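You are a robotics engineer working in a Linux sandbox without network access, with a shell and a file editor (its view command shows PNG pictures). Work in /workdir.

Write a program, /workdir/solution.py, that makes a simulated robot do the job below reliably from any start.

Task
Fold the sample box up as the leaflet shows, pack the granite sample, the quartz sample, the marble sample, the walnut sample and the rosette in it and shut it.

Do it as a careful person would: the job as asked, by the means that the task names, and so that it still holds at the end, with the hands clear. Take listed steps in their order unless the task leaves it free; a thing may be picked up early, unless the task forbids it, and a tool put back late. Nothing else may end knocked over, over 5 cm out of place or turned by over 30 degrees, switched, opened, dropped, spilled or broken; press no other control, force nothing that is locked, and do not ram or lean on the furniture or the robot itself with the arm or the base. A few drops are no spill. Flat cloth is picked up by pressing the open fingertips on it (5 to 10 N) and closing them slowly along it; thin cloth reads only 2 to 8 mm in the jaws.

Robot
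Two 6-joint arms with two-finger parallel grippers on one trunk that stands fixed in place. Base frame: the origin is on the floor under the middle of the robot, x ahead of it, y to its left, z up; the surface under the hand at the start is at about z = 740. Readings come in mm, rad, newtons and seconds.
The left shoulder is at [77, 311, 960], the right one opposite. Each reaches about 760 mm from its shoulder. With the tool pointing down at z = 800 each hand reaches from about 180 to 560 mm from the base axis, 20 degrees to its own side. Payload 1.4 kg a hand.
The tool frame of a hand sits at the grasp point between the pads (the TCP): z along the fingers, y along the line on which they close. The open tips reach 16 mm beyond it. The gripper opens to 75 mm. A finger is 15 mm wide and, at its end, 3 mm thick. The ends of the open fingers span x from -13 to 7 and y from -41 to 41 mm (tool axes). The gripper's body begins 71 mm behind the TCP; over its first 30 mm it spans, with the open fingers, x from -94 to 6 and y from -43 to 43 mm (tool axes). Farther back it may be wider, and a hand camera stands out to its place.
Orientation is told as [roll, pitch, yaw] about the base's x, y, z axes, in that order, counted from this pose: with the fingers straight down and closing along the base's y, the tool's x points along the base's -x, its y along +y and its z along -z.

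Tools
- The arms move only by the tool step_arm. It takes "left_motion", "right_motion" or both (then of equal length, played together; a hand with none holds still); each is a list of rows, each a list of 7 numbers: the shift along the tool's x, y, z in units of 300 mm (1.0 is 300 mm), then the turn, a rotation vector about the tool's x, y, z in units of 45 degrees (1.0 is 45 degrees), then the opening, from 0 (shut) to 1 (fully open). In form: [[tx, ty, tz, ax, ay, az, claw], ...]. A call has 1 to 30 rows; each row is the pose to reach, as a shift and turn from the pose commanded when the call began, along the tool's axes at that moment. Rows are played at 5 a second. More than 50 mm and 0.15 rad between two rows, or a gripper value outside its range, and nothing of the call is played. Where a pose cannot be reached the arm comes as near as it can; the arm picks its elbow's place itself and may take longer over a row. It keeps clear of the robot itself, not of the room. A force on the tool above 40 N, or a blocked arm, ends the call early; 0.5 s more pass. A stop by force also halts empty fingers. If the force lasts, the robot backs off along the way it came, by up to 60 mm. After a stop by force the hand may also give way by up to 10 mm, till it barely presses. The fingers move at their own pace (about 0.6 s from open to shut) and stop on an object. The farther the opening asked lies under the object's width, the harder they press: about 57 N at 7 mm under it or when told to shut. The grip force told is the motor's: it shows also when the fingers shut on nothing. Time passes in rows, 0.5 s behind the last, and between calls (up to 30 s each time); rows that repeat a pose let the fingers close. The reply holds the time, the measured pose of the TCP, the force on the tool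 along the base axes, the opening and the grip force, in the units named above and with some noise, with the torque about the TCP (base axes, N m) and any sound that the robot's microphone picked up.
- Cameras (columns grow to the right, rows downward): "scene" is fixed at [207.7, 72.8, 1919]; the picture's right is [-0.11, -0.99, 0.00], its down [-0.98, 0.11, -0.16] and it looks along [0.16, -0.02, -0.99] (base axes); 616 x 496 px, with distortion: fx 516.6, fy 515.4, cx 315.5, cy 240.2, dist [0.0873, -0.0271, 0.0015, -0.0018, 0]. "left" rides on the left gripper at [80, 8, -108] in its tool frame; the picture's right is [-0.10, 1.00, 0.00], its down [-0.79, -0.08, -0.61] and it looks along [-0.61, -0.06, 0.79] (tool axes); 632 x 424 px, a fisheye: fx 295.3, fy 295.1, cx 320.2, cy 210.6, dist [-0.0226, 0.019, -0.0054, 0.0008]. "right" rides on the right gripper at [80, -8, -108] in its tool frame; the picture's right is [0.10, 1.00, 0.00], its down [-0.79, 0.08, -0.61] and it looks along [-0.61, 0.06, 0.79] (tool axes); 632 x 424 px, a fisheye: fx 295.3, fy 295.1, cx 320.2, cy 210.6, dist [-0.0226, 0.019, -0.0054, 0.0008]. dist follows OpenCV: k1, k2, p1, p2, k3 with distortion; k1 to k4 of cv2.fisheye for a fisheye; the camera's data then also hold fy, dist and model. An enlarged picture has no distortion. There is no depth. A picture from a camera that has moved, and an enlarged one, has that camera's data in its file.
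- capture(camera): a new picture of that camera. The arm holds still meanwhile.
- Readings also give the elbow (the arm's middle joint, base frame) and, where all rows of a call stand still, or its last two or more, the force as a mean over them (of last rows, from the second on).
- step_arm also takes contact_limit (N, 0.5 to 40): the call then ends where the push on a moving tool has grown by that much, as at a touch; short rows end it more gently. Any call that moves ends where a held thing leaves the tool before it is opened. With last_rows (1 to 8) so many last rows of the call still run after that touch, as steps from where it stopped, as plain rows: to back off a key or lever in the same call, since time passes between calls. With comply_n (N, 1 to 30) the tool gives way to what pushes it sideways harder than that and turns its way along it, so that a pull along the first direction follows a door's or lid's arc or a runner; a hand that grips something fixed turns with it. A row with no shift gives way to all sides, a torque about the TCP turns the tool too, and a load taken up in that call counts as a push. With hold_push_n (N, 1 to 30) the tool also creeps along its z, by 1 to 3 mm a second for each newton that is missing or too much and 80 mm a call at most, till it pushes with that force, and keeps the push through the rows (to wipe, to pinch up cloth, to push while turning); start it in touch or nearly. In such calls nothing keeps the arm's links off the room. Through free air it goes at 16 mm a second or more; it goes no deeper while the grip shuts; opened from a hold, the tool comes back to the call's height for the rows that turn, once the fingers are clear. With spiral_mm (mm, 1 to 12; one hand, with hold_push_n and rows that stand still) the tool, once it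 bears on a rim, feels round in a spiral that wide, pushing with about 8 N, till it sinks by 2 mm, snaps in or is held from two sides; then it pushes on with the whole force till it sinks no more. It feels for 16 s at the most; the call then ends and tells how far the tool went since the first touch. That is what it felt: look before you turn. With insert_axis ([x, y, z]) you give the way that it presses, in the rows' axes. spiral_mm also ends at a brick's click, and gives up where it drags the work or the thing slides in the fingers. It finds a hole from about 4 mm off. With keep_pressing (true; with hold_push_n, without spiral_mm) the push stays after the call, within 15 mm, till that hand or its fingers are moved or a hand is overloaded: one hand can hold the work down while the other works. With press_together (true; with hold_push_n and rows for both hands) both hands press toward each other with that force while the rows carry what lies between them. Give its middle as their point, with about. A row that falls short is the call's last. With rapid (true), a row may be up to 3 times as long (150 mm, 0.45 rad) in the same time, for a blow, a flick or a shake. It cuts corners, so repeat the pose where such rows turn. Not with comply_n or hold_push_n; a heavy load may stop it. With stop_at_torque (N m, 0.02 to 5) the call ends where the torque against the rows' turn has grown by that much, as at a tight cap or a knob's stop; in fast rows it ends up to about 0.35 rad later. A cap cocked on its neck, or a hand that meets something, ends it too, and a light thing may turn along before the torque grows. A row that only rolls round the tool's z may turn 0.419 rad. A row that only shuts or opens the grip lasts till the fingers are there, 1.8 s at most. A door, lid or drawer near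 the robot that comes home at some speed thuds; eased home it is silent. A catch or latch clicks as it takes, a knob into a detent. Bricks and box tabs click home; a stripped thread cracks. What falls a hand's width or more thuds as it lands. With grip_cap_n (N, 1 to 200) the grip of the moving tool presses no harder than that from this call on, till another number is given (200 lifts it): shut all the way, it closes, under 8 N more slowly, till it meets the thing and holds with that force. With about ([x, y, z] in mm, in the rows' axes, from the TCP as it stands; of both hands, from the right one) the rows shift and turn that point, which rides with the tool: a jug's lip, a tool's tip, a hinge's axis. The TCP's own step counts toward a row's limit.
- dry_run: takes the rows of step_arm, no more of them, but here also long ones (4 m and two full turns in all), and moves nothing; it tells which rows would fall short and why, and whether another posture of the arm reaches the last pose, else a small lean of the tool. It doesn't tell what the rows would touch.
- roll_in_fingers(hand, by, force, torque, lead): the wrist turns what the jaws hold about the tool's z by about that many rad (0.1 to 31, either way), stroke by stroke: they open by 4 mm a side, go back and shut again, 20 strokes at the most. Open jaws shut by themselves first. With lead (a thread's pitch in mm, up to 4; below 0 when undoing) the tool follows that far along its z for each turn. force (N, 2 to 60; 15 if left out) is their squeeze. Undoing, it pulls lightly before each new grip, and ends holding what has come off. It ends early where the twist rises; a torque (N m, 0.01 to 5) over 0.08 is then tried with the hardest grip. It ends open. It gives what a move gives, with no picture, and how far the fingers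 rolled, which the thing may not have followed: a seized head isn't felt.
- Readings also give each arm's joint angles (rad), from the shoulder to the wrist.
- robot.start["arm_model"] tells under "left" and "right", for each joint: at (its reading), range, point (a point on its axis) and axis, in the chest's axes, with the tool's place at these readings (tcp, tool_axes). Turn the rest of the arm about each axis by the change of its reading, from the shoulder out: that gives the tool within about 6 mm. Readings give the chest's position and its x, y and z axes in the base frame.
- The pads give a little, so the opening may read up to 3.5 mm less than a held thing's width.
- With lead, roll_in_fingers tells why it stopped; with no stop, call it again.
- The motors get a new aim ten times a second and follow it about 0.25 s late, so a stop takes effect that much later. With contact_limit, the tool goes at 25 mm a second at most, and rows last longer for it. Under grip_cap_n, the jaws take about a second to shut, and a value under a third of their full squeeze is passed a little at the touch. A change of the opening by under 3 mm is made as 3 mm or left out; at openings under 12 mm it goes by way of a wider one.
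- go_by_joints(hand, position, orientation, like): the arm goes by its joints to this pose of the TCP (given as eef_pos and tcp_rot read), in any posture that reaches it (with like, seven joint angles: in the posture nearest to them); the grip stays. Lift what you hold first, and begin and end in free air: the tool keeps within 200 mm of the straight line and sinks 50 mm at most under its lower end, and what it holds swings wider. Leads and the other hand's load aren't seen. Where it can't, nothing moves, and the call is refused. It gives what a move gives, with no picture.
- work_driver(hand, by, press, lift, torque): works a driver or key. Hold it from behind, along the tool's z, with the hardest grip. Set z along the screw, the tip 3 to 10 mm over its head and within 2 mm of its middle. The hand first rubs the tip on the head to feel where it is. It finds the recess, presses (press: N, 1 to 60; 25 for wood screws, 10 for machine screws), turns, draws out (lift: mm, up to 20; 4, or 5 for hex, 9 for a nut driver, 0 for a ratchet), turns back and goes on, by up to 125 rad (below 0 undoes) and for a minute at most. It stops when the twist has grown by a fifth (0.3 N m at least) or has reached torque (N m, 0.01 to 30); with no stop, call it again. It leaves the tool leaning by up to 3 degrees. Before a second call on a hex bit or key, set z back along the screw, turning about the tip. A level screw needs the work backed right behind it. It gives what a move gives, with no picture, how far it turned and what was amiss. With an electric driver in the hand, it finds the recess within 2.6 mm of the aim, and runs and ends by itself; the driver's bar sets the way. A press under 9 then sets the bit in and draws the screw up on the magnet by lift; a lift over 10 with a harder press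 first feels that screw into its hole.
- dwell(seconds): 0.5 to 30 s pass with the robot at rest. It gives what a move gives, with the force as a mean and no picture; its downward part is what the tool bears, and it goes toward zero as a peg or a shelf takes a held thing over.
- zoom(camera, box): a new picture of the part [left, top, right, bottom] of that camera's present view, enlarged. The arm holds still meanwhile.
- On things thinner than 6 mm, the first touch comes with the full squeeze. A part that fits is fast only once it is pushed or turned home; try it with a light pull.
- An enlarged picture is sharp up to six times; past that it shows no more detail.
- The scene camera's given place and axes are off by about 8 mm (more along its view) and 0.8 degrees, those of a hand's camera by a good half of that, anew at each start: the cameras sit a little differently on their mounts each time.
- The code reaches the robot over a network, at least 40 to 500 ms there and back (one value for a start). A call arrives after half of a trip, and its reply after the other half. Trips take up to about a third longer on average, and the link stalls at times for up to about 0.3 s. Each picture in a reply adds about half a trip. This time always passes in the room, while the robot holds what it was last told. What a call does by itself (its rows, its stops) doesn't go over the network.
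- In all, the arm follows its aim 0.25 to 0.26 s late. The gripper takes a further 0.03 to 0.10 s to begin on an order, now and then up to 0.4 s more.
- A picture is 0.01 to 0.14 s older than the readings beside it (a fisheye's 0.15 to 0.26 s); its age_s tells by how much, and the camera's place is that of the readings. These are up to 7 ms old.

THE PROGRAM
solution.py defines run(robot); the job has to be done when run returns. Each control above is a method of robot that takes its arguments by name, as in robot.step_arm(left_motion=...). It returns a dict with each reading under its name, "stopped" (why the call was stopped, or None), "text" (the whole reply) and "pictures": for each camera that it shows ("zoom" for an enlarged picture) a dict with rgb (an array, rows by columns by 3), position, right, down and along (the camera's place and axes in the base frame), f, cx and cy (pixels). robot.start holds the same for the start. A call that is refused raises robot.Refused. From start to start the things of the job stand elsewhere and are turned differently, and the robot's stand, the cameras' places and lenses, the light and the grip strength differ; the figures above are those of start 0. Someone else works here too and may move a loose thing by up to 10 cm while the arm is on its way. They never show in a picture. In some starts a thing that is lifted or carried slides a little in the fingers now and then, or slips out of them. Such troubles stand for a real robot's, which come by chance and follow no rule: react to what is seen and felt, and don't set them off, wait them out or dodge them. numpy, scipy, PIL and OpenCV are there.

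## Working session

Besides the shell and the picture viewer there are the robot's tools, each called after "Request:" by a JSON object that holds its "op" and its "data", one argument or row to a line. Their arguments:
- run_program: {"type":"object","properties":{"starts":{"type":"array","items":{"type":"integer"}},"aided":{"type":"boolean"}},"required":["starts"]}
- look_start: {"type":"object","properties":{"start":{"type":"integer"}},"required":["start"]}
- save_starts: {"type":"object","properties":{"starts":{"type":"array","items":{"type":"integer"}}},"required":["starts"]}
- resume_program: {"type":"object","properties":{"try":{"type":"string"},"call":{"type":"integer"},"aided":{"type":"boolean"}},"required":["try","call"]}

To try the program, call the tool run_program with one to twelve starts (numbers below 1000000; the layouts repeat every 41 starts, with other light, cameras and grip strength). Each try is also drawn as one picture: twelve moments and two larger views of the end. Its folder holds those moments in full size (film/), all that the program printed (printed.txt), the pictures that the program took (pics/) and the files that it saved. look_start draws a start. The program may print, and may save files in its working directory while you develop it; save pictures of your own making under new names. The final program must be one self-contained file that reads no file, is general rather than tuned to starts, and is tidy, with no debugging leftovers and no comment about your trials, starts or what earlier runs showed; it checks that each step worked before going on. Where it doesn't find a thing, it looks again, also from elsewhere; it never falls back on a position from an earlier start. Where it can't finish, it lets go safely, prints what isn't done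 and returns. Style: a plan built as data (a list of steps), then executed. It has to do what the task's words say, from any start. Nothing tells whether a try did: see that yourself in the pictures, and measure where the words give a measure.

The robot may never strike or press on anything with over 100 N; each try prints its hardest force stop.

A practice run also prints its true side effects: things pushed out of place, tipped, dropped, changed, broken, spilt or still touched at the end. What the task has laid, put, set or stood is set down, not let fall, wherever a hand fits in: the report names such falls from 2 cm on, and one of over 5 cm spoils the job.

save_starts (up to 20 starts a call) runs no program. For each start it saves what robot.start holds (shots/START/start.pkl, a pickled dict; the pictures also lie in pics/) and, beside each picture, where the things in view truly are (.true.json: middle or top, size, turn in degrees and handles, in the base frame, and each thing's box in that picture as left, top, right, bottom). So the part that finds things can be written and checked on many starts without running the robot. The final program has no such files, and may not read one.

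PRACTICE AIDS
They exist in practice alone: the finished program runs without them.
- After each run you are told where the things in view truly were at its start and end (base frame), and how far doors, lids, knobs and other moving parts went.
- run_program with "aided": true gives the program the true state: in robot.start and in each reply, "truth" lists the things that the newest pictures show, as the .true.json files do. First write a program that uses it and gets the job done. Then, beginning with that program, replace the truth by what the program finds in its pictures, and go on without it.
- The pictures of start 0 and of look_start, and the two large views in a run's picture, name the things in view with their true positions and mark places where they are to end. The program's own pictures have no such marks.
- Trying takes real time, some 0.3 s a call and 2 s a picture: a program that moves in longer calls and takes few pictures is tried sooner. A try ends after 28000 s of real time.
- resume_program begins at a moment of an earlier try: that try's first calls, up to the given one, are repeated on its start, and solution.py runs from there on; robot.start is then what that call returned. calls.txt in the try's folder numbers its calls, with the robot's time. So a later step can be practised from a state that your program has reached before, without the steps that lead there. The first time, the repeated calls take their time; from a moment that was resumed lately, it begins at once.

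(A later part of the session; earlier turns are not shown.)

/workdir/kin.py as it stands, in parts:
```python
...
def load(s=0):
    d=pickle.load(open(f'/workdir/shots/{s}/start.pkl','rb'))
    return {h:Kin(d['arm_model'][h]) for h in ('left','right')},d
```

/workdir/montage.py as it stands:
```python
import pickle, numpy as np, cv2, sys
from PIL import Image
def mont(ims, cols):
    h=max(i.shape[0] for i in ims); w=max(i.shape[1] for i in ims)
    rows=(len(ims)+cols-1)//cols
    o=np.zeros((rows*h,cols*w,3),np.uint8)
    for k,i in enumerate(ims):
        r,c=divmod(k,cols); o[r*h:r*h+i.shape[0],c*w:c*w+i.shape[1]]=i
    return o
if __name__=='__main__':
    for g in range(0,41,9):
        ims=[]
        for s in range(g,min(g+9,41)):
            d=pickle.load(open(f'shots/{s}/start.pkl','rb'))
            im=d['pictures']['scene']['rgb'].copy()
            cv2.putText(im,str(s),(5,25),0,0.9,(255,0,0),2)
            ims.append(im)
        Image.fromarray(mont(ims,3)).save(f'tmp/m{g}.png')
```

```bash
cd /workdir && cat src/e_strokes.py src/dev.py; cat exp/e11.py
```

```text
# ----------------------------------------------------------------- strokes
# A stroke is a list of waypoints in the frame of the box or of one of its creases.

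def upright(camera, lean=0.0, toward=0.0):
    """Tool axes with the fingers down and the camera toward azimuth `camera`; the top then leans toward `toward`."""
    return rz(toward) @ ry(lean) @ rz(camera - toward) @ np.diag([1.0, -1.0, -1.0])


def tool(at, R, point=TIP):
    """The pose that has `point` of the tool at `at`."""
    return Pose(at - R @ point, R)


def across(lean, side, tilt):
    """Tool axes for fingers that close across a crease. The top leans outward by `lean` and toward the camera,
    which is on `side`, by `tilt`."""
    return ry(lean) @ rx(-tilt * side) @ upright(90 * side)


def rim(width, angle, strip=0.0):
    """The lower edge of a panel's free rim in its crease's frame; a strip behind the crease turns half as far."""
    return vec(0, 0, CARD / 2) + ry(-angle) @ vec(width, 0, -CARD / 2) + (ry(-angle / 2) - np.eye(3)) @ vec(strip, 0, 0)


class Flip:
    """Starts a panel off the table: one fingertip pins the card behind the crease, the other grips the rim and
    the hand rolls over."""

    ROLL, PIN, SQUEEZE = 34.0, 24.0, 17

    def __init__(self, width, side, tilt, rest=0.0, behind=4.0):
        self.side, self.tilt, self.pin = side, tilt, vec(-behind, 0, CARD)
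        self.span = rim(width, rest)[0] + behind - 3

    def at(self, roll, wider=0.0, shift=(0, 0, 0), pin=0.0, lift=0.0, **how):
        gap = self.span + wider
        inner, outer = vec(6 * np.sign(self.tilt), -self.side * (gap / 2 + 3), 16), vec(0, self.side * gap / 2, 16)
        pose = tool(self.pin + shift, across(3 - roll, self.side, self.tilt), inner)
        lift = lift * (ry(-roll) @ UP)
        return To(pose, gap if wider else None, [(-pin * UP - lift, inner), (lift, outer)], **how)

    def land(self):
        return [self.at(0, 7, (-2, 0, 25)), self.at(0, 7, (-2, 0, 8)), self.at(0, 7, (-2, 0, -1), speed=50),
                self.at(0, 7, (-2, 0, -1), self.PIN - 3, -7, speed=100)]

    def roll(self, start, end):
        return [self.at(a, pin=self.PIN, lift=6 * min(a / 24, 1)) for a in np.linspace(start, end, 3)[1:]]

    def leave(self):
        return [self.at(self.ROLL, 12, pin=8, rows=2), self.at(self.ROLL, 12, (0, 0, 2)), self.at(self.ROLL, 12, (0, 0, 30))]

    def keys(self):
        return [self.land()[0], self.at(0), self.at(self.ROLL), self.leave()[-1]]


class Bend:
    """Forks the rim of a raised panel, pinches it and bends it well over, so that it springs back about upright."""

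    TOP = 124.0

    def __init__(self, width, side, tilt, rest=15.0, lean=15.0, strip=0.0):
        self.width, self.side, self.tilt, self.rest, self.strip = width, side, tilt, rest, strip
        self.lean = min(lean, 90 - rest)
        self.depth = min((rim(width, rest)[2] - 3 * sin(self.lean) - 0.5) / cos(self.lean) - 6 * abs(sin(tilt)), 24)

    def gap(self, angle):
        slant = max(90 - self.lean - angle, 0)
        return (self.depth * sin(slant) + CARD) / cos(slant)

    def at(self, angle, wider=0.0, shift=(0, 0, 0), lean=None, press=0.0, **how):
        gap = min(self.gap(angle) + max(wider, 0), OPEN)
        R = across(min(self.lean, 90 - angle) if lean is None else lean, self.side, self.tilt)
        pose = tool(rim(self.width, angle, self.strip * (angle > self.rest)) + shift, R, vec(0, self.side * gap / 2, 16 - self.depth))
        return To(pose, gap + min(wider, 0), [(-press * UP, TIP)], **how)

    def fork(self):
        return [self.at(self.rest, 12, (8, 0, 30)), self.at(self.rest, 12, (5, 0, 0), speed=80), self.at(self.rest, rows=2)]

    def bend(self):
        return ([self.at(a, -2) for a in np.linspace(self.rest, 90 - self.lean, 9)[1:]] + [self.at(90 - self.lean, -3)]
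                + [self.at(a, -3, press=4) for a in np.linspace(90 - self.lean, self.TOP, 8)[1:]])

    def leave(self):
        return [self.at(a, -3) for a in (105, 90, 75)] + [self.at(75, 24, (8, 0, 0), rows=2), self.at(75, 24, (10, 0, 40))]

    def keys(self):
        return self.fork()[:2] + [self.at(90), self.at(self.TOP), self.leave()[-1]]


class Hold:
    """The shut fingertips pressed on the card."""

    def __init__(self, place, camera, lean, toward):
        self.place, self.R = vec(*place, CARD), upright(camera, lean, toward)
        self.corner = vec(6, 3, 16) * np.r_[-np.sign(np.round(self.R[2, :2], 2)), 1]

    def at(self, height, press=0.0, **how):
        return To(tool(self.place + height * UP, self.R, self.corner), 0, [(-press * UP, self.corner)], **how)

    def land(self, press):
        return [self.at(80), self.at(8), self.at(-1, speed=50), self.at(-1, press, speed=100)]

    def leave(self):
        return [self.at(-1), self.at(80)]

    def keys(self):
        return [self.at(80), self.at(0)]


class Twist:
    """Pinches an ear from above and turns it round its crease; in the frame of its side's crease."""

    TOP = 110.0

    def __init__(self, end, side, tilt, wall, rest=70.0, start=0.0):
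        self.end, self.side, self.tilt, self.wall, self.rest, self.start = end, side, tilt, wall, rest, start

    def at(self, angle, gap=0.0, out=0.0, wall=None, **how):
        wall = self.wall if wall is None else wall
        radius = 32 if self.side != self.end else 42
        ear = turn_about((0, 0, CARD / 2), ry(90 - wall)) @ turn_about((0, self.end * 78, 0), rz(self.end * angle))
        return To(ear @ tool(vec(0, self.end * (78 + radius), 30 + out), across(0, self.side, self.tilt)), gap, [], **how)

    def fork(self):
        top = Pose(rim(45, self.rest) - rim(45, self.wall))
        return [self.at(self.start, 40, 55).placed(top), self.at(self.start, 40, speed=100).placed(top), self.at(self.start, 3, rows=3)]

    def turn(self):
        return [self.at(self.start)] + [self.at(a, speed=np.interp(a, (30, 80), (150, 50))) for a in np.linspace(self.start, self.TOP, 10)[1:]] + [self.at(self.TOP, rows=10)]

    def leave(self):
        return [self.at(90), self.at(75), self.at(75, 36, wall=(self.wall + self.rest) / 2, rows=3), self.at(75, 36, 60, wall=(self.wall + self.rest) / 2)]

    def keys(self):
        return self.fork()[:2] + [self.at(a) for a in (45, 90, self.TOP)] + self.leave()[-1:]


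# -------------------------------------------------------------- clearance

HAND_BALLS = np.array([(-44, 0, -100, 62), (-44, 0, -166, 50), (80, 0, -108, 32), (35, 0, -112, 28), (-62, 0, -55, 38),
                       (-15, 0, -35, 26)], float)
BALL_RADII = np.r_[HAND_BALLS[:, 3], 45, 42, 42, 42]
CHEST = vec(-60, -410, 845), vec(172, 410, 918)


def balls(hand, pose):
    """The middles of balls that cover the hand and the forearm, and the joints' room."""
    q = joints_for(hand, pose)
    points = arm_points(hand, q)
    forearm = points[..., 2:3, :] + vec(0, 0.3, 0.6, 0.9)[:, None] * (points[..., 1:2, :] - points[..., 2:3, :])
    return np.concatenate([pose.spread(HAND_BALLS[:, :3]), forearm], -2), joint_room(q)


def outside(points, low, high):
    return norm(np.maximum(np.maximum(low - points, points - high), 0))


def apart(a, b):
    """The gap between two arms' balls."""
    return (norm(a[..., :, None, :] - b[..., None, :, :]) - BALL_RADII[:, None] - BALL_RADII).min((-1, -2))


class Roll:
    """One finger stands the front wall up and backs it; the other then rolls the inner wall down over the ears."""

    def __init__(self, side, tilt, lean=42.0, along=0.0):
        self.side, self.tilt, self.lean, self.along = side, tilt, lean, along

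    def at(self, y, z, lean=None, gap=OPEN, back=(0, 0), lead=(0, 0), squeeze=0.0, speed=80, **how):
        """The backing pad's tip is at (y, z); `back` and `lead` are the two fingers' forces."""
        tips = [vec(6 * np.sign(self.tilt), k * self.side * gap / 2, 16) for k in (1, -1)]
        R = rz(-90) @ across(self.lean if lean is None else lean, self.side, self.tilt)
        return To(tool(vec(self.along, y, z), R, tips[0]), gap - squeeze, [(vec(0, *f), tip) for f, tip in zip((back, lead), tips)], speed, **how)

    def land(self):
        return [self.at(-175, 70), self.at(-160, 15, speed=150), self.at(-146, 3), self.at(-135, 2.5, back=(2, 0), rows=2)]

    def lift(self):
        return [self.at(-134, 10, back=(2, 1.5)), self.at(-128, 22, back=(2, 2)), self.at(-118, 31, back=(2.5, 2)), self.at(-105, 37, back=(3, 1.5))]

    def stand(self):
        return [self.at(-94, 42, back=(3.5, 1)), self.at(-83, 44, back=(4, 0)), self.at(-83, 44, gap=52, back=(4, 0), rows=3)]

    def over(self, angles):
        way = []
        for a in angles:
            tip = vec(-81.6, 52.5) + 6.9 * vec(sin(a / 2), cos(a / 2)) + 34 * vec(sin(a), cos(a)) + 1.5 * vec(-cos(a), sin(a))
            low = min(np.interp(a, (70, 120, 150), (43, 33, 27)), tip[1])
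            d = tip - (-83, low)
            press = np.interp(a, (70, 110), (0, 5))
            way.append(self.at(-83, low, np.degrees(np.arctan2(d[1], d[0])), norm(d), back=(np.interp(a, (90, 150), (4, 0)), 0), lead=(0, -press)))
        return way

    def keys(self):
        return self.land()[:3] + self.stand()[-1:] + self.over((120, 180))


# ---- development helpers
import pickle, os, time
np.set_printoptions(precision=1, suppress=True, linewidth=200)
SHORT = {'right side': 'RS', 'left side': 'LS', 'right front ear': 'RFE', 'left front ear': 'LFE', 'right back ear': 'RBE', 'left back ear': 'LBE',
         'front wall': 'FW', 'wall top': 'WT', 'inner wall': 'IW', 'back wall': 'BW', 'lid': 'LID', 'lid flap': 'FLAP', 'right lid wing': 'RW', 'left lid wing': 'LW'}
def truth_box(reply):
    for t in reply.get('truth', []):
        if t['name'] == 'sample box':
            return Pose([*t['centre'][:2], TABLE_Z], rz(t['yaw']))
def truth_line(reply):
    o = []
    for t in reply.get('truth', []):
        n = t['name'][11:]
        if t['name'] == 'sample box': o.insert(0, 'box %s y%d t%s' % ([int(c) for c in t['centre']], t['yaw'], t['tilt']))
        elif n in SHORT and abs(t['now']) > 0.6: o.append('%s=%.0f' % (SHORT[n], t['now']))
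    return ' '.join(o)
class Counter:
    def __init__(self, robot, n=0):
        self._r, self.n, self.start, self.Refused = robot, n, robot.start, robot.Refused
    def __getattr__(self, name):
        def call(**kw):
            try:
                r = getattr(self._r, name)(**kw)
            finally:
                self.n += 1
            self.last = r
            odd = [l for l in r['text'].split('\n') if name in ('step_arm', 'go_by_joints') and not l.startswith(('time_s', 'left_', 'right_', 'chest ')) and 'joints allow a turn' not in l]
            if odd or r['stopped']: print('  <%d %s: %s | %s>' % (self.n, name, r['stopped'], ' / '.join(odd)[:400]))
            return r
        return call
class _P(pickle.Pickler):
    def persistent_id(self, o):
        if isinstance(o, Counter): return 'robot'
        if (isinstance(o, type) or callable(o)) and globals().get(getattr(o, '__name__', '')) is o and getattr(o, '__module__', '') == __name__: return o.__name__
def save_state(robot, note, *things):
    _P(open('state_%d.pkl' % robot.n, 'wb')).dump(things)
    print('[state %d] %s' % (robot.n, note))
def load_state(robot, run, call):
    robot = Counter(robot, call)
    class U(pickle.Unpickler):
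        def persistent_load(self, i): return robot if i == 'robot' else globals()[i]
    return (robot,) + U(open('/workdir/runs/%s/state_%d.pkl' % (run, call), 'rb')).load()
def snap(body, note='', size=400, at=(0, 0, 20)):
    v, B = body.scene, body.B
    u = v.project(B @ vec(*at)); w = size * v.focal[0] / np.linalg.norm(B.p - v.pose.p) / 2
    r = body.robot.zoom(camera='scene', box=[float(np.clip(c, 0, m)) for c, m in zip((u[0] - w, u[1] - w * .8, u[0] + w, u[1] + w * .8), (616, 496, 616, 496))])
    print('#%d %s: %s' % (body.robot.n, note, truth_line(r)))
    use_truth(body, r)
    return r
def use_truth(body, r):
    T = {t['name']: t for t in r['truth']}
    body.now = getattr(body, 'now', {})
    body.now.update({n[11:]: t['now'] for n, t in T.items() if 'now' in t})
    if 'sample box' not in T: return
    a, b = [(0, 0)], [T['sample box']['centre'][:2]]
    for n in ('right side', 'left side', 'front wall', 'back wall'):
        if 'sample box ' + n in T: a.append(PANELS[n].crease[:2]); b.append(T['sample box ' + n]['pivot'][:2])
    a, b = np.array(a, float), np.array(b, float)
    yaw = T['sample box']['yaw']
    if len(a) >= 4:
        za, zb = (a - a.mean(0)) @ (1, 1j), (b - b.mean(0)) @ (1, 1j)
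        yaw = yaw + 0.7 * wrap(np.degrees(np.angle((zb * za.conj()).sum())) - yaw)
    p = b.mean(0) - rz(yaw)[:2, :2] @ a.mean(0)
    body.B = getattr(body, 'fix', Pose()) @ on_table(p[0], p[1], yaw)
def tip(body, F, h, point=(0, 0, 16)):
    a = body.arms[h]
    return '%s tip %s goal %s F %s w %.1f g %.0f' % (h[0], F.inv() @ (a.pose @ point), F.inv() @ (a.goal @ point), F.R.T @ a.force, a.width, a.grip)
PARK = {'left': Pose((230, 470, 960), TOOL_DOWN), 'right': Pose((230, -470, 960), TOOL_DOWN)}
def travel(body, hand, goal, gap=None, height=870):
    arm = body.arms[hand]
    lifted = lambda P: arm.solve(P.shifted(UP * max(0, height - P.p[2])))
    return body.move({hand: body.swing(hand, [lifted(arm.goal), lifted(goal), arm.solve(goal)], gap)}, rapid=True)
def park(body, *hands):
    for h in hands or HANDS: travel(body, h, PARK[h])
def dev_calibrate(body, blank):
    shots = []
    park(body)
    for h in HANDS:
        arm = body.arms[h]
        c = blank.p
        az = np.degrees(np.arctan2(c[1] - SHOULDER[h][1], c[0] - 60))
        for roll, pitch, spin, dist in ((0, -5, 0, 300), (-25, -10, 30, 230), (25, -20, 80, 260), (-20, 10, 95, 300), (0, -30, 0, 280), (25, -10, -30, 230), (20, 10, -95, 300), (-25, -20, -80, 260)):
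            R = rz(az) @ rx(roll) @ ry(pitch) @ rz(spin) @ TOOL_DOWN
            best = None
            for k in range(8):
                d = R @ unit([-0.45, 0, 0.89])
                cam = c - d * dist - rz(az) @ vec(20 * k, 0, 0)
                P = Pose(cam - R @ vec(80, 0, -108), R)
                P.p[2] = max(P.p[2], 830)
                if joint_room(arm.solve(P)) > 3: best = P; break
            if best is None: continue
            travel(body, h, best); body.wait(0.5)
            seen, H, n = fit_blank(log_look(body, h, 'cal'), blank)
            if n > 60: shots.append((h, arm.q.copy(), seen, H))
        park(body, h)
    place, miss = calibrate(body.arms, shots, blank)
    print('cal', len(shots), miss, place.p, place.yaw(), [a.offset for a in body.arms.values()])
    return place
def log_look(body, h, note=''):
    v = body.look(h); r = body.robot.last; a = body.arms[h]
    if note != 'cal':
        use_truth(body, r); print('#%d %s %s: %s' % (body.robot.n, h, note, truth_line(r)))
    pickle.dump(dict(picture=r['pictures'][h], pose=(v.pose.p, v.pose.R), q=a.q, width=a.width, hand=h, note=note, truth=r['truth'], now=dict(getattr(body, 'now', {})),
                     B=(body.B.p, body.B.R), tools={k: (b.pose.p, b.pose.R, b.width) for k, b in body.arms.items()}), open('look_%03d.pkl' % body.robot.n, 'wb'))
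    return v
def hzoom(body, h, point=(0, 0, 16), w=150, note=''):
    a = body.arms[h]
    c = a.mount.inv() @ vec(*point); r = np.hypot(c[0], c[1]); u = vec(320.2, 210.6) + 295.3 * np.arctan2(r, c[2]) * c[:2] / r
    r = body.robot.zoom(camera=h, box=[float(np.clip(c, 0, m)) for c, m in zip((u[0] - w, u[1] - w * .67, u[0] + w, u[1] + w * .67), (632, 424, 632, 424))])
    print('#%d %s: %s' % (body.robot.n, note, truth_line(r))); use_truth(body, r)
def room_of(h, frame, keys):
    b, j = balls(h, frame @ Pose.stack([k.pose for k in keys]))
    return np.minimum(j * 2, (outside(b, *CHEST) - BALL_RADII).min(-1)).min(-1), b
def choose(options, other=None):
    """options: (cost, hand, frame, keys, thing)"""
    scored = []
    for cost, h, frame, keys, thing in options:
        r, b = room_of(h, frame, keys)
        if other is not None: r = min(r, apart(b[:, None], other).min() / 2)
        scored.append((min(r, 25) - cost, r, h, thing, b))
    best = max(scored, key=lambda s: s[0])
    print('chose', best[2], best[3] if isinstance(best[3], tuple) else '', 'room %.0f' % best[1])
    return best[2:]
def hold(body, h, places, toward, other=None, press=18):
    holds = [(abs(l - 25) / 5 + abs(t) / 10, Hold(p, c, l, toward + t), (p, c, l, t)) for p in places for c in range(0, 360, 30) for l in (10, 25, 35) for t in (-30, 0, 30)]
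    holds = {k[2]: k for k in holds}
    _, k, b = choose([(c, h, body.B, H.keys(), k) for c, H, k in holds.values()], other)
    H = holds[k][1]
    travel(body, h, body.B @ H.at(80).pose, 0)
    body.move({h: H.land(press)}, body.B, grip_cap_n=200)
    return H
def flip(body, name, width, hands=HANDS, alongs=(-45, 0, 45), behind=4.0, steps=(0, 17, 34), enough=13):
    for attempt in range(4):
        rest = max(body.now[name], 0)
        if rest >= enough: return True
        h, (along, side, tilt), _ = choose([(abs(t) / 2 + abs(a) / 30, h, body.B @ PANELS[name].frame(a), Flip(width, s, t, rest, behind).keys(), (a, s, t)) for h in hands for a in alongs for s in (1, -1) for t in (-15, 0, 15)])
        f, arm = Flip(width, side, tilt, rest, behind), body.arms[h]
        if norm(body.arms[OTHER[h]].goal.p - PARK[OTHER[h]].p) > 30: park(body, OTHER[h])
        if not attempt:
            travel(body, h, body.B @ PANELS[name].frame(along) @ f.land()[0].pose.shifted(40 * UP), f.land()[0].gap)
            log_look(body, h, 'hover')
        H = body.B @ PANELS[name].frame(along)
        body.move({h: f.land()}, H, grip_cap_n=200)
        body.move({h: [To(gap=0)]}, grip_cap_n=f.SQUEEZE)
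        off = f.span - 1 - arm.width
        print('set', tip(body, H, h), 'off %.1f' % off)
        f.pin[0] += np.clip(off, -6, 6); f.span -= np.clip(off, -6, 6)
        for k, (a, b) in enumerate(zip(steps, steps[1:])):
            body.move({h: f.roll(a, b)}, H, grip_cap_n=f.SQUEEZE + (k + 1) % 2)
            print('   ', b, tip(body, H, h), 'give', GIVE * joint_torques(h, arm.q, arm.push))
        body.move({h: f.leave()}, H, grip_cap_n=200)
        log_look(body, h, 'flipped')
    return body.now[name] >= enough
def bend(body, name, width, hands=HANDS, alongs=(-45, 0, 45), holds=(), shots=True, strip=0.0):
    rest = body.now[name]
    h, (along, side, tilt, lean), _ = choose([(abs(t) / 3 + abs(a) / 30 + abs(l - 15) / 2, h, body.B @ PANELS[name].frame(a), Bend(width, s, t, rest, l, strip).keys(), (a, s, t, l)) for h in hands for a in alongs for s in (1, -1) for t in (-15, 0, 15, 30) for l in (15, 8)])
    f, arm = Bend(width, side, tilt, rest, lean, strip), body.arms[h]
    if norm(body.arms[OTHER[h]].goal.p - PARK[OTHER[h]].p) > 30: park(body, OTHER[h])
    H = body.B @ PANELS[name].frame(along)
    travel(body, h, H @ f.fork()[0].pose, f.fork()[0].gap, 820)
    body.move({h: f.fork() + f.bend() + [To(rows=2)]}, H, grip_cap_n=200)
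    print('over', tip(body, H, h))
    if shots: hzoom(body, h, note='over')
    for t in holds: body.wait(t)
    body.move({h: f.leave()}, H)
    log_look(body, h, 'bent')
def carry(body, goal, names=('right side', 'left side'), hands=HANDS):
    B = body.B
    opts = []
    for name in names:
        rest = body.now[name]
        if rest < 40: continue
        for h in hands:
            for a in (-45, 0, 45):
                for s in (1, -1):
                    for t in (-15, 0, 15, 30):
                        for l in (20, 0, -15):
                            f = Bend(51.3, s, t, rest, l); F = PANELS[name].frame(a)
                            ks = [k.placed(b @ F) for b in (B, B.towards(goal, 0.5), goal) for k in (f.at(90 - f.lean), f.at(90 - f.lean, 0, (0, 0, 40)))]
                            opts.append((abs(t) / 3 + abs(a) / 30 + abs(l - 20) / 6, h, Pose(), ks, (name, a, s, t, l)))
    h, (name, a, s, t, l), _ = choose(opts)
    if norm(body.arms[OTHER[h]].goal.p - PARK[OTHER[h]].p) > 30: park(body, OTHER[h])
    f = Bend(51.3, s, t, body.now[name], l); F = PANELS[name].frame(a); g = 90 - f.lean
    travel(body, h, B @ F @ f.fork()[0].pose, f.fork()[0].gap + 12, 820)
    way = [k.placed(B @ F) for k in f.fork() + [f.at(g, -2, rows=2), f.at(g, -3)]]
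    way += [f.at(g, -3, (0, 0, 2)).placed(B.towards(goal, k / 4) @ F) for k in range(5)]
    way += [k.placed(goal @ F) for k in (f.at(g, -3, rows=2), f.at(f.rest, rows=4), f.at(f.rest, 24, (8, 0, 0), rows=2), f.at(f.rest, 24, (8, 0, 45)))]
    body.move({h: way}, grip_cap_n=200)
    log_look(body, h, 'carried'); print('  box', body.B.p, body.B.yaw(), 'wanted', goal.p, goal.yaw())
def twist(body, side, end, hands=HANDS):
    name = side + ' side'; F = body.B @ PANELS[name].frame(); e = SIDES[side] * (1 if end == 'back' else -1); rest = body.now[name]
    h, (s, t, w), _ = choose([(abs(t) / 3 + abs(w - 80) / 5, h, F, Twist(e, s, t, w, rest).keys(), (s, t, w)) for h in hands for s in (1, -1) for t in (-15, 0, 15) for w in (70, 80, 90)])
    if norm(body.arms[OTHER[h]].goal.p - PARK[OTHER[h]].p) > 30: park(body, OTHER[h])
    f = Twist(e, s, t, w, rest)
    travel(body, h, F @ f.fork()[0].pose, 40, 840)
    log_look(body, h, 'hover')
    body.move({h: f.fork() + f.turn()}, F, grip_cap_n=200)
    hzoom(body, h, note='twisted')
    body.move({h: f.leave()}, F)
    log_look(body, h, side + ' ' + end + ' ear')
def run(robot):
    robot, body = load_state(robot, '032_start39', 91)
    carry(body, on_table(380, -100, 188))
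    if not flip(body, 'inner wall', 49.1, hands=('left',), alongs=(0,), behind=2.5): return
    Bend.TOP = 132
    bend(body, 'inner wall', 49.1, hands=('left',), alongs=(0,), holds=(5,), strip=6.9)
    save_state(robot, 'inner', body)
    twist(body, 'right', 'front')
    twist(body, 'left', 'front')
    save_state(robot, 'ears', body)
```

```bash
cd /workdir && ls; ls tmp runs/035_start39 runs/035_start39/pics | head -80; cat show.py; cat mk.sh; cat src/d_view.py; cat tmp/lib.py
```

```text
blank.py
cal.py
exp
fit.py
kin.py
mk.sh
montage.py
old
pics
runs
shots
show.py
solution.py
src
start0
state
tmp
vis.py
runs/035_start39:
calls.txt
film
film.png
look_094.pkl
look_097.pkl
look_103.pkl
look_109.pkl
look_116.pkl
look_119.pkl
look_125.pkl
look_128.pkl
look_134.pkl
pics
printed.txt
solution.py
state_116.pkl
state_134.pkl

runs/035_start39/pics:
116_right.json
116_right.png
119_right.json
119_right.png
123_left.json
123_left.png
129_left.json
129_left.png
136_left.json
136_left.png
141_zoom.json
141_zoom.png
144_left.json
144_left.png
148_right.json
148_right.png
152_zoom.json
152_zoom.png
155_right.json
155_right.png
158_left.json
158_left.png
163_zoom.json
163_zoom.png
165_left.json
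165_left.png

tmp:
a.png
lib.py
m0.png
m18.png
m27.png
m36.png
m9.png
o.py
t1.py
t2.py
import sys,glob,os
from montage import *
run=glob.glob(f'runs/{sys.argv[1]}*')[0]; cols=int(sys.argv[2]); scale=float(sys.argv[3])
allp=sorted(glob.glob(f'{run}/pics/*.png'))
calls=[l.split()[0] for l in open(f'{run}/calls.txt') if l.split()[-1] in ('capture','zoom')]
name=dict(zip(allp[::-1],calls[::-1])); by={c:f for f,c in name.items()}
a=sys.argv[4:]
if a and a[0].isdigit(): fs=[by[n] for n in a]
elif a and a[0][0]=='-': fs=allp[int(a[0]):]
elif a: fs=sorted(glob.glob(f'{run}/'+a[0]))
else: fs=[f for f in allp if not os.path.basename(f).startswith('000')]
ims=[]
for f in fs:
    im=cv2.resize(np.array(Image.open(f).convert('RGB')),None,fx=scale,fy=scale,interpolation=cv2.INTER_AREA)
    cv2.putText(im,name.get(f,os.path.basename(f)[:-4]),(3,16),0,0.55,(255,0,0),2); ims.append(im)
Image.fromarray(mont(ims,cols)).save('tmp/a.png'); print(len(ims))
#!/bin/bash
cd /workdir; cat src/[a-z]_*.py src/dev.py "$1" > solution.py; python3 -c "import solution"


# ----------------------------------------------------------------- cameras

class View:
    """A picture with its lens and the place of its camera."""

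    def __init__(self, picture, pose=None):
        self.rgb = np.asarray(picture["rgb"])
        self.pose = camera_pose(picture) if pose is None else pose
        self.focal = vec(picture["f"], picture.get("fy", picture["f"]))
        self.centre = vec(picture["cx"], picture["cy"])
        self.model, self.dist = picture.get("model"), picture.get("dist")

    def project(self, points, pose=None):
        c = (pose or self.pose).inv() @ points
        x, y, z, k = c[..., 0], c[..., 1], c[..., 2], self.dist
        if self.model == "fisheye":
            r = np.hypot(x, y) + 1e-9
            a = np.arctan2(r, z)
            s = a * (1 + a ** 2 * (k[0] + a ** 2 * (k[1] + a ** 2 * (k[2] + a ** 2 * k[3])))) / r
            u, v = np.where(a < 1.06, x * s, -9), y * s
        else:
            z = np.maximum(z, 1e-3)
            u, v = np.clip(x / z, -1.5, 1.5), np.clip(y / z, -1.5, 1.5)
            if self.model == "radial":
                r2 = u * u + v * v
                s = 1 + r2 * (k[0] + r2 * (k[1] + r2 * k[4]))
                u, v = u * s + 2 * k[2] * u * v + k[3] * (r2 + 2 * u * u), v * s + k[2] * (r2 + 2 * v * v) + 2 * k[3] * u * v
        return np.stack([u, v], -1) * self.focal + self.centre


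def sample(image, uv, outside=0):
    """Bilinear values of an image at pixel places of any shape."""
    uv = np.asarray(uv, np.float32)
    flat = uv.reshape(1, -1, 2) if uv.ndim != 3 else uv
    out = cv2.remap(image, flat, None, cv2.INTER_LINEAR, borderMode=cv2.BORDER_CONSTANT, borderValue=outside)
    return out.reshape(uv.shape[:-1] + image.shape[2:])


# --------------------------------------------------------------- the blank

def edge_points(polygons, step=5.0, shortest=8.0):
    """Points along the sides of anticlockwise polygons, with their outward normals."""
    points, normals = [], []
    for polygon in polygons:
        for a, b in zip(polygon, np.roll(polygon, -1, 0)):
            length = np.linalg.norm(b - a)
            if length >= shortest:
                n = max(1, int((length - 4) / step))
                d = (b - a) / length
                points.append(a + np.outer(2 + (np.arange(n) + 0.5) / n * (length - 4), d))
                normals.append(np.tile([d[1], -d[0]], (n, 1)))
    return np.concatenate(points), np.concatenate(normals)


def dark_mask(view):
    """Where the picture shows the black grippers (or anything else as dark)."""
    value = cv2.GaussianBlur(view.rgb.max(2), (0, 0), 1)
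    mask = cv2.morphologyEx((value < 0.45 * np.percentile(value, 90)).astype(np.uint8), cv2.MORPH_OPEN, np.ones((5, 5)))
    return cv2.dilate(mask, np.ones((9, 9))).astype(np.float32)


def find_edges(image, blocked, uv, normal, reach):
    """The steepest fall of brightness along each normal: its distance and whether there is one."""
    blur = max(0.7, reach / 12)
    steps = np.arange(-reach - 1, reach + 1.01, 0.5)
    line = uv[:, None] + steps[None, :, None] * normal[:, None]
    value = sample(cv2.GaussianBlur(image, (0, 0), blur), line)
    bad = sample(blocked, line, 1) > 0.01
    fall = np.where(bad[:, 1:-1], 0, value[:, :-2] - value[:, 2:])
    i = np.clip(fall.argmax(1), 1, fall.shape[1] - 2)
    a, b, c = (fall[np.arange(len(i)), i + k] for k in (-1, 0, 1))
    distance = steps[1:-1][i] + 0.5 * np.clip(0.5 * (a - c) / (a - 2 * b + c - 1e-6), -1, 1)
    return distance, (b > 5.6 / blur) & (a > 0) & (c > 0) & ~bad[:, len(steps) // 2]


def fit_blank(view, blank, reaches=(30, 20, 12, 8, 5, 3, 3)):
    """The camera's pose relative to the flat blank, its information matrix and the count of agreeing edge points."""
    flat, normals = edge_points([OUTLINE] + SLOTS)
    slit = (np.abs(np.abs(flat[:, 0]) - 98.5) < 2.5) & (np.abs(flat[:, 1]) < 139) & (np.abs(normals[:, 0]) > 0.9)
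    narrow = slit | ((np.abs(flat[:, 1] + 75) < 4) & (np.abs(flat[:, 0]) < 73))
    points = np.c_[flat, np.full(len(flat), CARD)]
    normals = np.c_[normals, np.zeros(len(flat))]
    blue, blocked = view.rgb[..., 2].astype(np.float32), dark_mask(view)
    camera = blank.inv() @ view.pose
    for reach in reaches:
        uv = view.project(points, camera)
        along = unit(view.project(points + np.cross(UP, normals), camera) - uv + 1e-9)
        n = np.c_[along[:, 1], -along[:, 0]]
        n *= np.sign(((view.project(points + normals, camera) - uv) * n).sum(1))[:, None]
        distance, found = find_edges(blue, blocked, uv, n, reach)
        found &= ~narrow | (reach <= 4)
        J = np.stack([((view.project(points, nudge(camera, e)) - uv) * n).sum(1) / e.sum()
                      for e in np.diag([0.1] * 3 + [1e-3] * 3)], 1)
        J[~found] = 0
        x = np.zeros(6)
        for k in range(8):
            weight = found / (1 + ((distance - J @ x) / max(0.4, reach / 4 / (1 + k / 3))) ** 2) ** 2
            H = (J.T * weight) @ J + np.diag([1e-3] * 3 + [1e2] * 3)
            x = np.linalg.solve(H, (J.T * weight) @ distance)
        camera = nudge(camera, x)
    return camera, H, int((weight > 0.5).sum())


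# ------------------------------------------------------------- calibration

def calibrate(arms, shots, blank):
    """Fits joint offsets, camera mounts and the blank's pose to shots (hand, q, camera in the blank, information)."""
    fixed = []
    for hand, q, seen, H in shots:
        spread = 0.3 ** 2 * np.linalg.inv(H) + np.diag([0.5 ** 2] * 3 + [np.radians(0.12) ** 2] * 3)
        fixed.append((q + SAG * weight_torques(hand, q), np.linalg.cholesky(np.linalg.inv(spread)).T))
    prior = np.r_[np.tile(np.r_[[0.8, 0.6, 0.6, 1.5, 1.5, 1.5], [4.0] * 3, np.radians([0.5] * 3)], 2), 50, 50, 0.3, 0.3]

    def unpack(x):
        x = x * prior
        mounts = {h: nudge(arms[h].mount_told, x[12 * i + 6:12 * i + 12]) for i, h in enumerate(HANDS)}
        return {h: x[12 * i:12 * i + 6] for i, h in enumerate(HANDS)}, mounts, nudge(blank, [*x[24:27], 0, 0, x[27]])

    def misses(x):
        offsets, mounts, place = unpack(x)
        out = []
        for (hand, _, seen, _), (q, weight) in zip(shots, fixed):
            d = (place @ seen).inv() @ tool_at(hand, q + offsets[hand]) @ mounts[hand]
            out.append(weight @ np.r_[d.p, log_rot(d.R)])
        return np.r_[np.concatenate(out), x]

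    best = least_squares(misses, np.zeros(28), loss="soft_l1", f_scale=2.0, max_nfev=12)
    offsets, mounts, place = unpack(best.x)
    for h in HANDS:
        arms[h].offset, arms[h].mount = offsets[h], mounts[h]
    return place, np.linalg.norm(best.fun[:-28].reshape(-1, 6), axis=1)
import glob
exec(''.join(open(f).read() for f in sorted(glob.glob('/workdir/src/[a-z]_*.py'))))
np.set_printoptions(precision=1, suppress=True, linewidth=220)
def room(hand, boxes, frame, keys):
    K = frame @ Pose.stack([k.pose for k in keys])
    P = Pose(boxes.p[..., None, :], boxes.R[..., None, :, :]) @ K
    b, j = balls(hand, P)
    return np.minimum(j * 2, (outside(b, *CHEST) - BALL_RADII).min(-1)).min(-1)
```

```bash
cd /workdir && python3 -c "
import json
d=json.load(open('shots/39/pics/000_scene.true.json'))
for t in (d if isinstance(d,list) else d.get('things',d)): print(t)
"; ls *.png tmp/*.png 2>/dev/null
```

```text
{'name': 'sample box', 'centre': [420.0, -113.0, 741.0], 'size': [193.0, 163.0, 3.0], 'yaw': -165.0, 'tilt': 0, 'foot_top_z': [740.0, 743.0], 'box': [301, 242, 427, 336]}
{'name': 'granite sample', 'centre': [377.0, 186.0, 750.0], 'size': [50.0, 50.0, 20.0], 'yaw': 70.0, 'tilt': 0, 'foot_top_z': [740.0, 760.0], 'box': [295, 180, 320, 201]}
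{'name': 'sample box inside', 'top': [420.0, -114.0, 743.0], 'size': [166.0, 126.0], 'yaw': -165.0}
{'name': 'quartz sample', 'centre': [477.0, 130.0, 750.0], 'size': [50.0, 50.0, 20.0], 'yaw': -102.0, 'tilt': 0, 'foot_top_z': [740.0, 760.0], 'box': [344, 188, 367, 209]}
{'name': 'marble sample', 'centre': [259.0, 308.0, 750.0], 'size': [50.0, 50.0, 20.0], 'yaw': 135.0, 'tilt': 0, 'foot_top_z': [740.0, 760.0], 'box': [235, 154, 263, 178]}
{'name': 'walnut sample', 'centre': [607.0, 226.0, 749.0], 'size': [70.0, 45.0, 19.0], 'yaw': -94.0, 'tilt': 0, 'foot_top_z': [740.0, 759.0], 'box': [382, 151, 408, 176]}
{'name': 'rosette', 'centre': [506.0, 245.0, 750.0], 'size': [56.0, 56.0, 20.0], 'yaw': -142.0, 'tilt': 0, 'foot_top_z': [740.0, 759.0], 'box': [337, 153, 369, 179]}
{'name': 'sample box right front ear', 'centre': [275.0, -39.0, 741.0], 'handles': [[273.0, -16.0, 741.0]], 'moves': 'turns', 'axis': [0.97, 0.25, 0.0], 'pivot': [281.0, -68.0, 741.0], 'now': -0.0, 'shut_open': [90.0, 0.0], 'box': [272, 258, 300, 286]}
{'name': 'sample box inner wall', 'centre': [378.0, 47.0, 741.0], 'handles': [[374.0, 63.0, 741.0]], 'moves': 'turns', 'axis': [0.97, 0.25, 0.0], 'pivot': [385.0, 22.0, 741.0], 'now': -0.0, 'shut_open': [90.0, 0.0], 'box': [281, 213, 365, 256]}
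{'name': 'sample box right side', 'centre': [301.0, -143.0, 741.0], 'moves': 'turns', 'axis': [-0.25, 0.97, 0.0], 'pivot': [326.0, -137.0, 741.0], 'now': 0.0, 'shut_open': [90.0, 0.0], 'box': [279, 277, 341, 347]}
{'name': 'sample box front wall', 'centre': [393.0, -9.0, 741.0], 'moves': 'turns', 'axis': [0.97, 0.25, 0.0], 'pivot': [399.0, -34.0, 741.0], 'now': -0.0, 'shut_open': [90.0, 0.0], 'box': [290, 226, 380, 276]}
{'name': 'sample box wall top', 'centre': [386.0, 19.0, 741.0], 'moves': 'turns', 'axis': [0.97, 0.25, 0.0], 'pivot': [386.0, 16.0, 741.0], 'now': -0.0, 'shut_open': [90.0, 0.0], 'box': [290, 226, 367, 259]}
{'name': 'sample box left front ear', 'centre': [511.0, 22.0, 741.0], 'handles': [[495.0, 42.0, 741.0]], 'moves': 'turns', 'axis': [0.97, 0.25, 0.0], 'pivot': [519.0, -6.0, 741.0], 'now': -0.0, 'shut_open': [90.0, 0.0], 'box': [368, 219, 401, 243]}
{'name': 'sample box right back ear', 'centre': [328.0, -246.0, 741.0], 'handles': [[338.0, -267.0, 741.0]], 'moves': 'turns', 'axis': [-0.97, -0.25, 0.0], 'pivot': [320.0, -219.0, 741.0], 'now': 0.0, 'shut_open': [90.0, 0.0], 'box': [318, 335, 356, 370]}
{'name': 'sample box back wall', 'centre': [447.0, -216.0, 741.0], 'moves': 'turns', 'axis': [-0.97, -0.25, 0.0], 'pivot': [440.0, -192.0, 741.0], 'now': -0.0, 'shut_open': [90.0, 0.0], 'box': [341, 295, 444, 359]}
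{'name': 'sample box left side', 'centre': [538.0, -82.0, 741.0], 'moves': 'turns', 'axis': [0.25, -0.97, 0.0], 'pivot': [513.0, -88.0, 741.0], 'now': 0.0, 'shut_open': [90.0, 0.0], 'box': [382, 235, 448, 295]}
tmp/a.png
tmp/m0.png
tmp/m18.png
tmp/m27.png
tmp/m36.png
tmp/m9.png
```

View /workdir/start0/pics/000_scene.png

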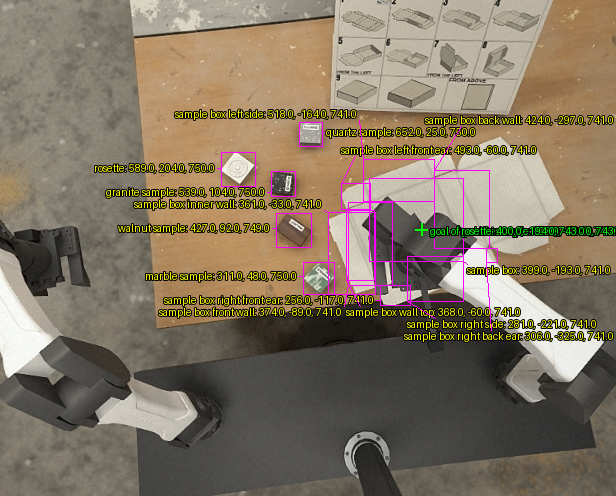

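```bash
cd /workdir && python3 show.py 035 3 0.7 -9 && cat runs/035_start39/printed.txt | tail -40; python3 -c "
import pickle
d=pickle.load(open('runs/035_start39/look_134.pkl','rb'))
for t in d['truth']: print({k:v for k,v in t.items() if k in ('name','now','shut_open','handles','pivot')})
"
```

```text
9
chose right ('left side', 0, -1, 0, 0) room 45
#94 right carried: box [379, -106, 742] y-172 t0 LS=72 RS=71
  box [ 376.6 -101.7  740. ] -171.73651808679216 wanted [ 380. -100.  740.] -172.0
chose left (0, 1, 15) room 27
#97 left hover: box [379, -106, 742] y-172 t0 RS=71 LS=72
set l tip [28.9  2.8 -2.1] goal [26.5 -5.7  1.9] F [ 0.5 -0.9 23.7] w 48.7 g 12 off -1.1
    17 l tip [25.5 -0.3  6.4] goal [23.1 -5.7 11.2] F [ 0.4  0.6 23.6] w 47.0 g 15 give [-0.   6.7  3.5 -1.2 -0.2 -0.3]
    34 l tip [20.2 -0.2 12.7] goal [19.5 -5.8 18.7] F [ 1.2  1.2 22.3] w 45.6 g 14 give [-0.   6.7  2.7 -9.9  3.4 -2.1]
#103 left flipped: box [379, -105, 742] y-172 t0 IW=10 WT=-1 LS=72 RS=71
chose left (0, 1, 15) room 28
set l tip [29.1 -0.4 -1.8] goal [26.2 -5.7  1.9] F [-2.2 -2.2 21.3] w 47.3 g 12 off -0.2
    17 l tip [25.1 -2.9  6.3] goal [23.3 -5.7 11.1] F [ 0.9  0.9 23.6] w 46.3 g 15 give [-0.   6.7  3.5 -0.8  0.2 -0.2]
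    34 l tip [19.6 -3.4 12.4] goal [19.8 -5.8 18.3] F [ 0.8 -0.7 22.3] w 45.2 g 15 give [-0.   6.7  2.8 -9.6  3.7 -2.1]
#109 left flipped: box [378, -103, 742] y-172 t0 IW=17 LS=72 RS=71
chose left (0, -1, -15, 15) room -16
over l tip [-43.6  -9.1  30.4] goal [-28.9  -3.2  35.5] F [6.7 2.3 6.4] w 3.2 g 15
#113 over: box [395, -113, 742] y-169 t0 IW=127 WT=8 RS=70 LS=72
#116 left bent: box [389, -106, 742] y-170 t0 IW=74 WT=1 RS=70 LS=72
[state 116] inner
chose right (1, -15, 90) room 9
#119 right hover: box [389, -106, 742] y-170 t0 RS=70 IW=74 WT=1 LS=72
#123 twisted: box [384, -120, 742] y-178 t0 RFE=102 RS=89 FW=1 IW=74 WT=1 LS=72
#125 right right front ear: box [384, -121, 742] y-179 t0 RFE=56 RS=72 IW=74 FW=1 WT=1 LS=72
chose left (1, 15, 90) room -24
#128 left hover: box [384, -121, 742] y-179 t0 IW=74 LS=72 FW=1 WT=1 RFE=56 RS=72
#132 twisted: box [414, -147, 742] y-160 t0 LFE=90 FW=1 IW=74 WT=1 LS=90 RFE=56 RS=72
#134 left left front ear: box [409, -148, 742] y-159 t0 LFE=49 IW=64 WT=-1 LS=72 RFE=56 RS=72
[state 134] ears
{'name': 'sample box'}
{'name': 'granite sample'}
{'name': 'sample box inside'}
{'name': 'quartz sample'}
{'name': 'marble sample'}
{'name': 'walnut sample'}
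{'name': 'rosette'}
{'name': 'sample box left front ear', 'handles': [[428.0, -20.0, 769.0]], 'pivot': [478.0, -37.0, 767.0], 'now': 49.2, 'shut_open': [90.0, 0.0]}
{'name': 'sample box inner wall', 'handles': [[351.0, 0.0, 779.0]], 'pivot': [358.0, -18.0, 742.0], 'now': 64.3, 'shut_open': [90.0, 0.0]}
{'name': 'sample box wall top', 'pivot': [361.0, -24.0, 742.0], 'now': -1.0, 'shut_open': [90.0, 0.0]}
{'name': 'sample box front wall', 'pivot': [379.0, -72.0, 742.0], 'now': -0.4, 'shut_open': [90.0, 0.0]}
{'name': 'sample box left side', 'pivot': [499.0, -113.0, 742.0], 'now': 72.2, 'shut_open': [90.0, 0.0]}
{'name': 'sample box right front ear', 'handles': [[312.0, -70.0, 776.0]], 'pivot': [283.0, -113.0, 767.0], 'now': 55.7, 'shut_open': [90.0, 0.0]}
{'name': 'sample box right side', 'pivot': [319.0, -183.0, 742.0], 'now': 71.6, 'shut_open': [90.0, 0.0]}
{'name': 'sample box left back ear', 'handles': [[550.0, -231.0, 756.0]], 'pivot': [535.0, -183.0, 767.0], 'now': 0.1, 'shut_open': [90.0, 0.0]}
{'name': 'sample box back wall', 'pivot': [438.0, -224.0, 742.0], 'now': 0.1, 'shut_open': [90.0, 0.0]}
```

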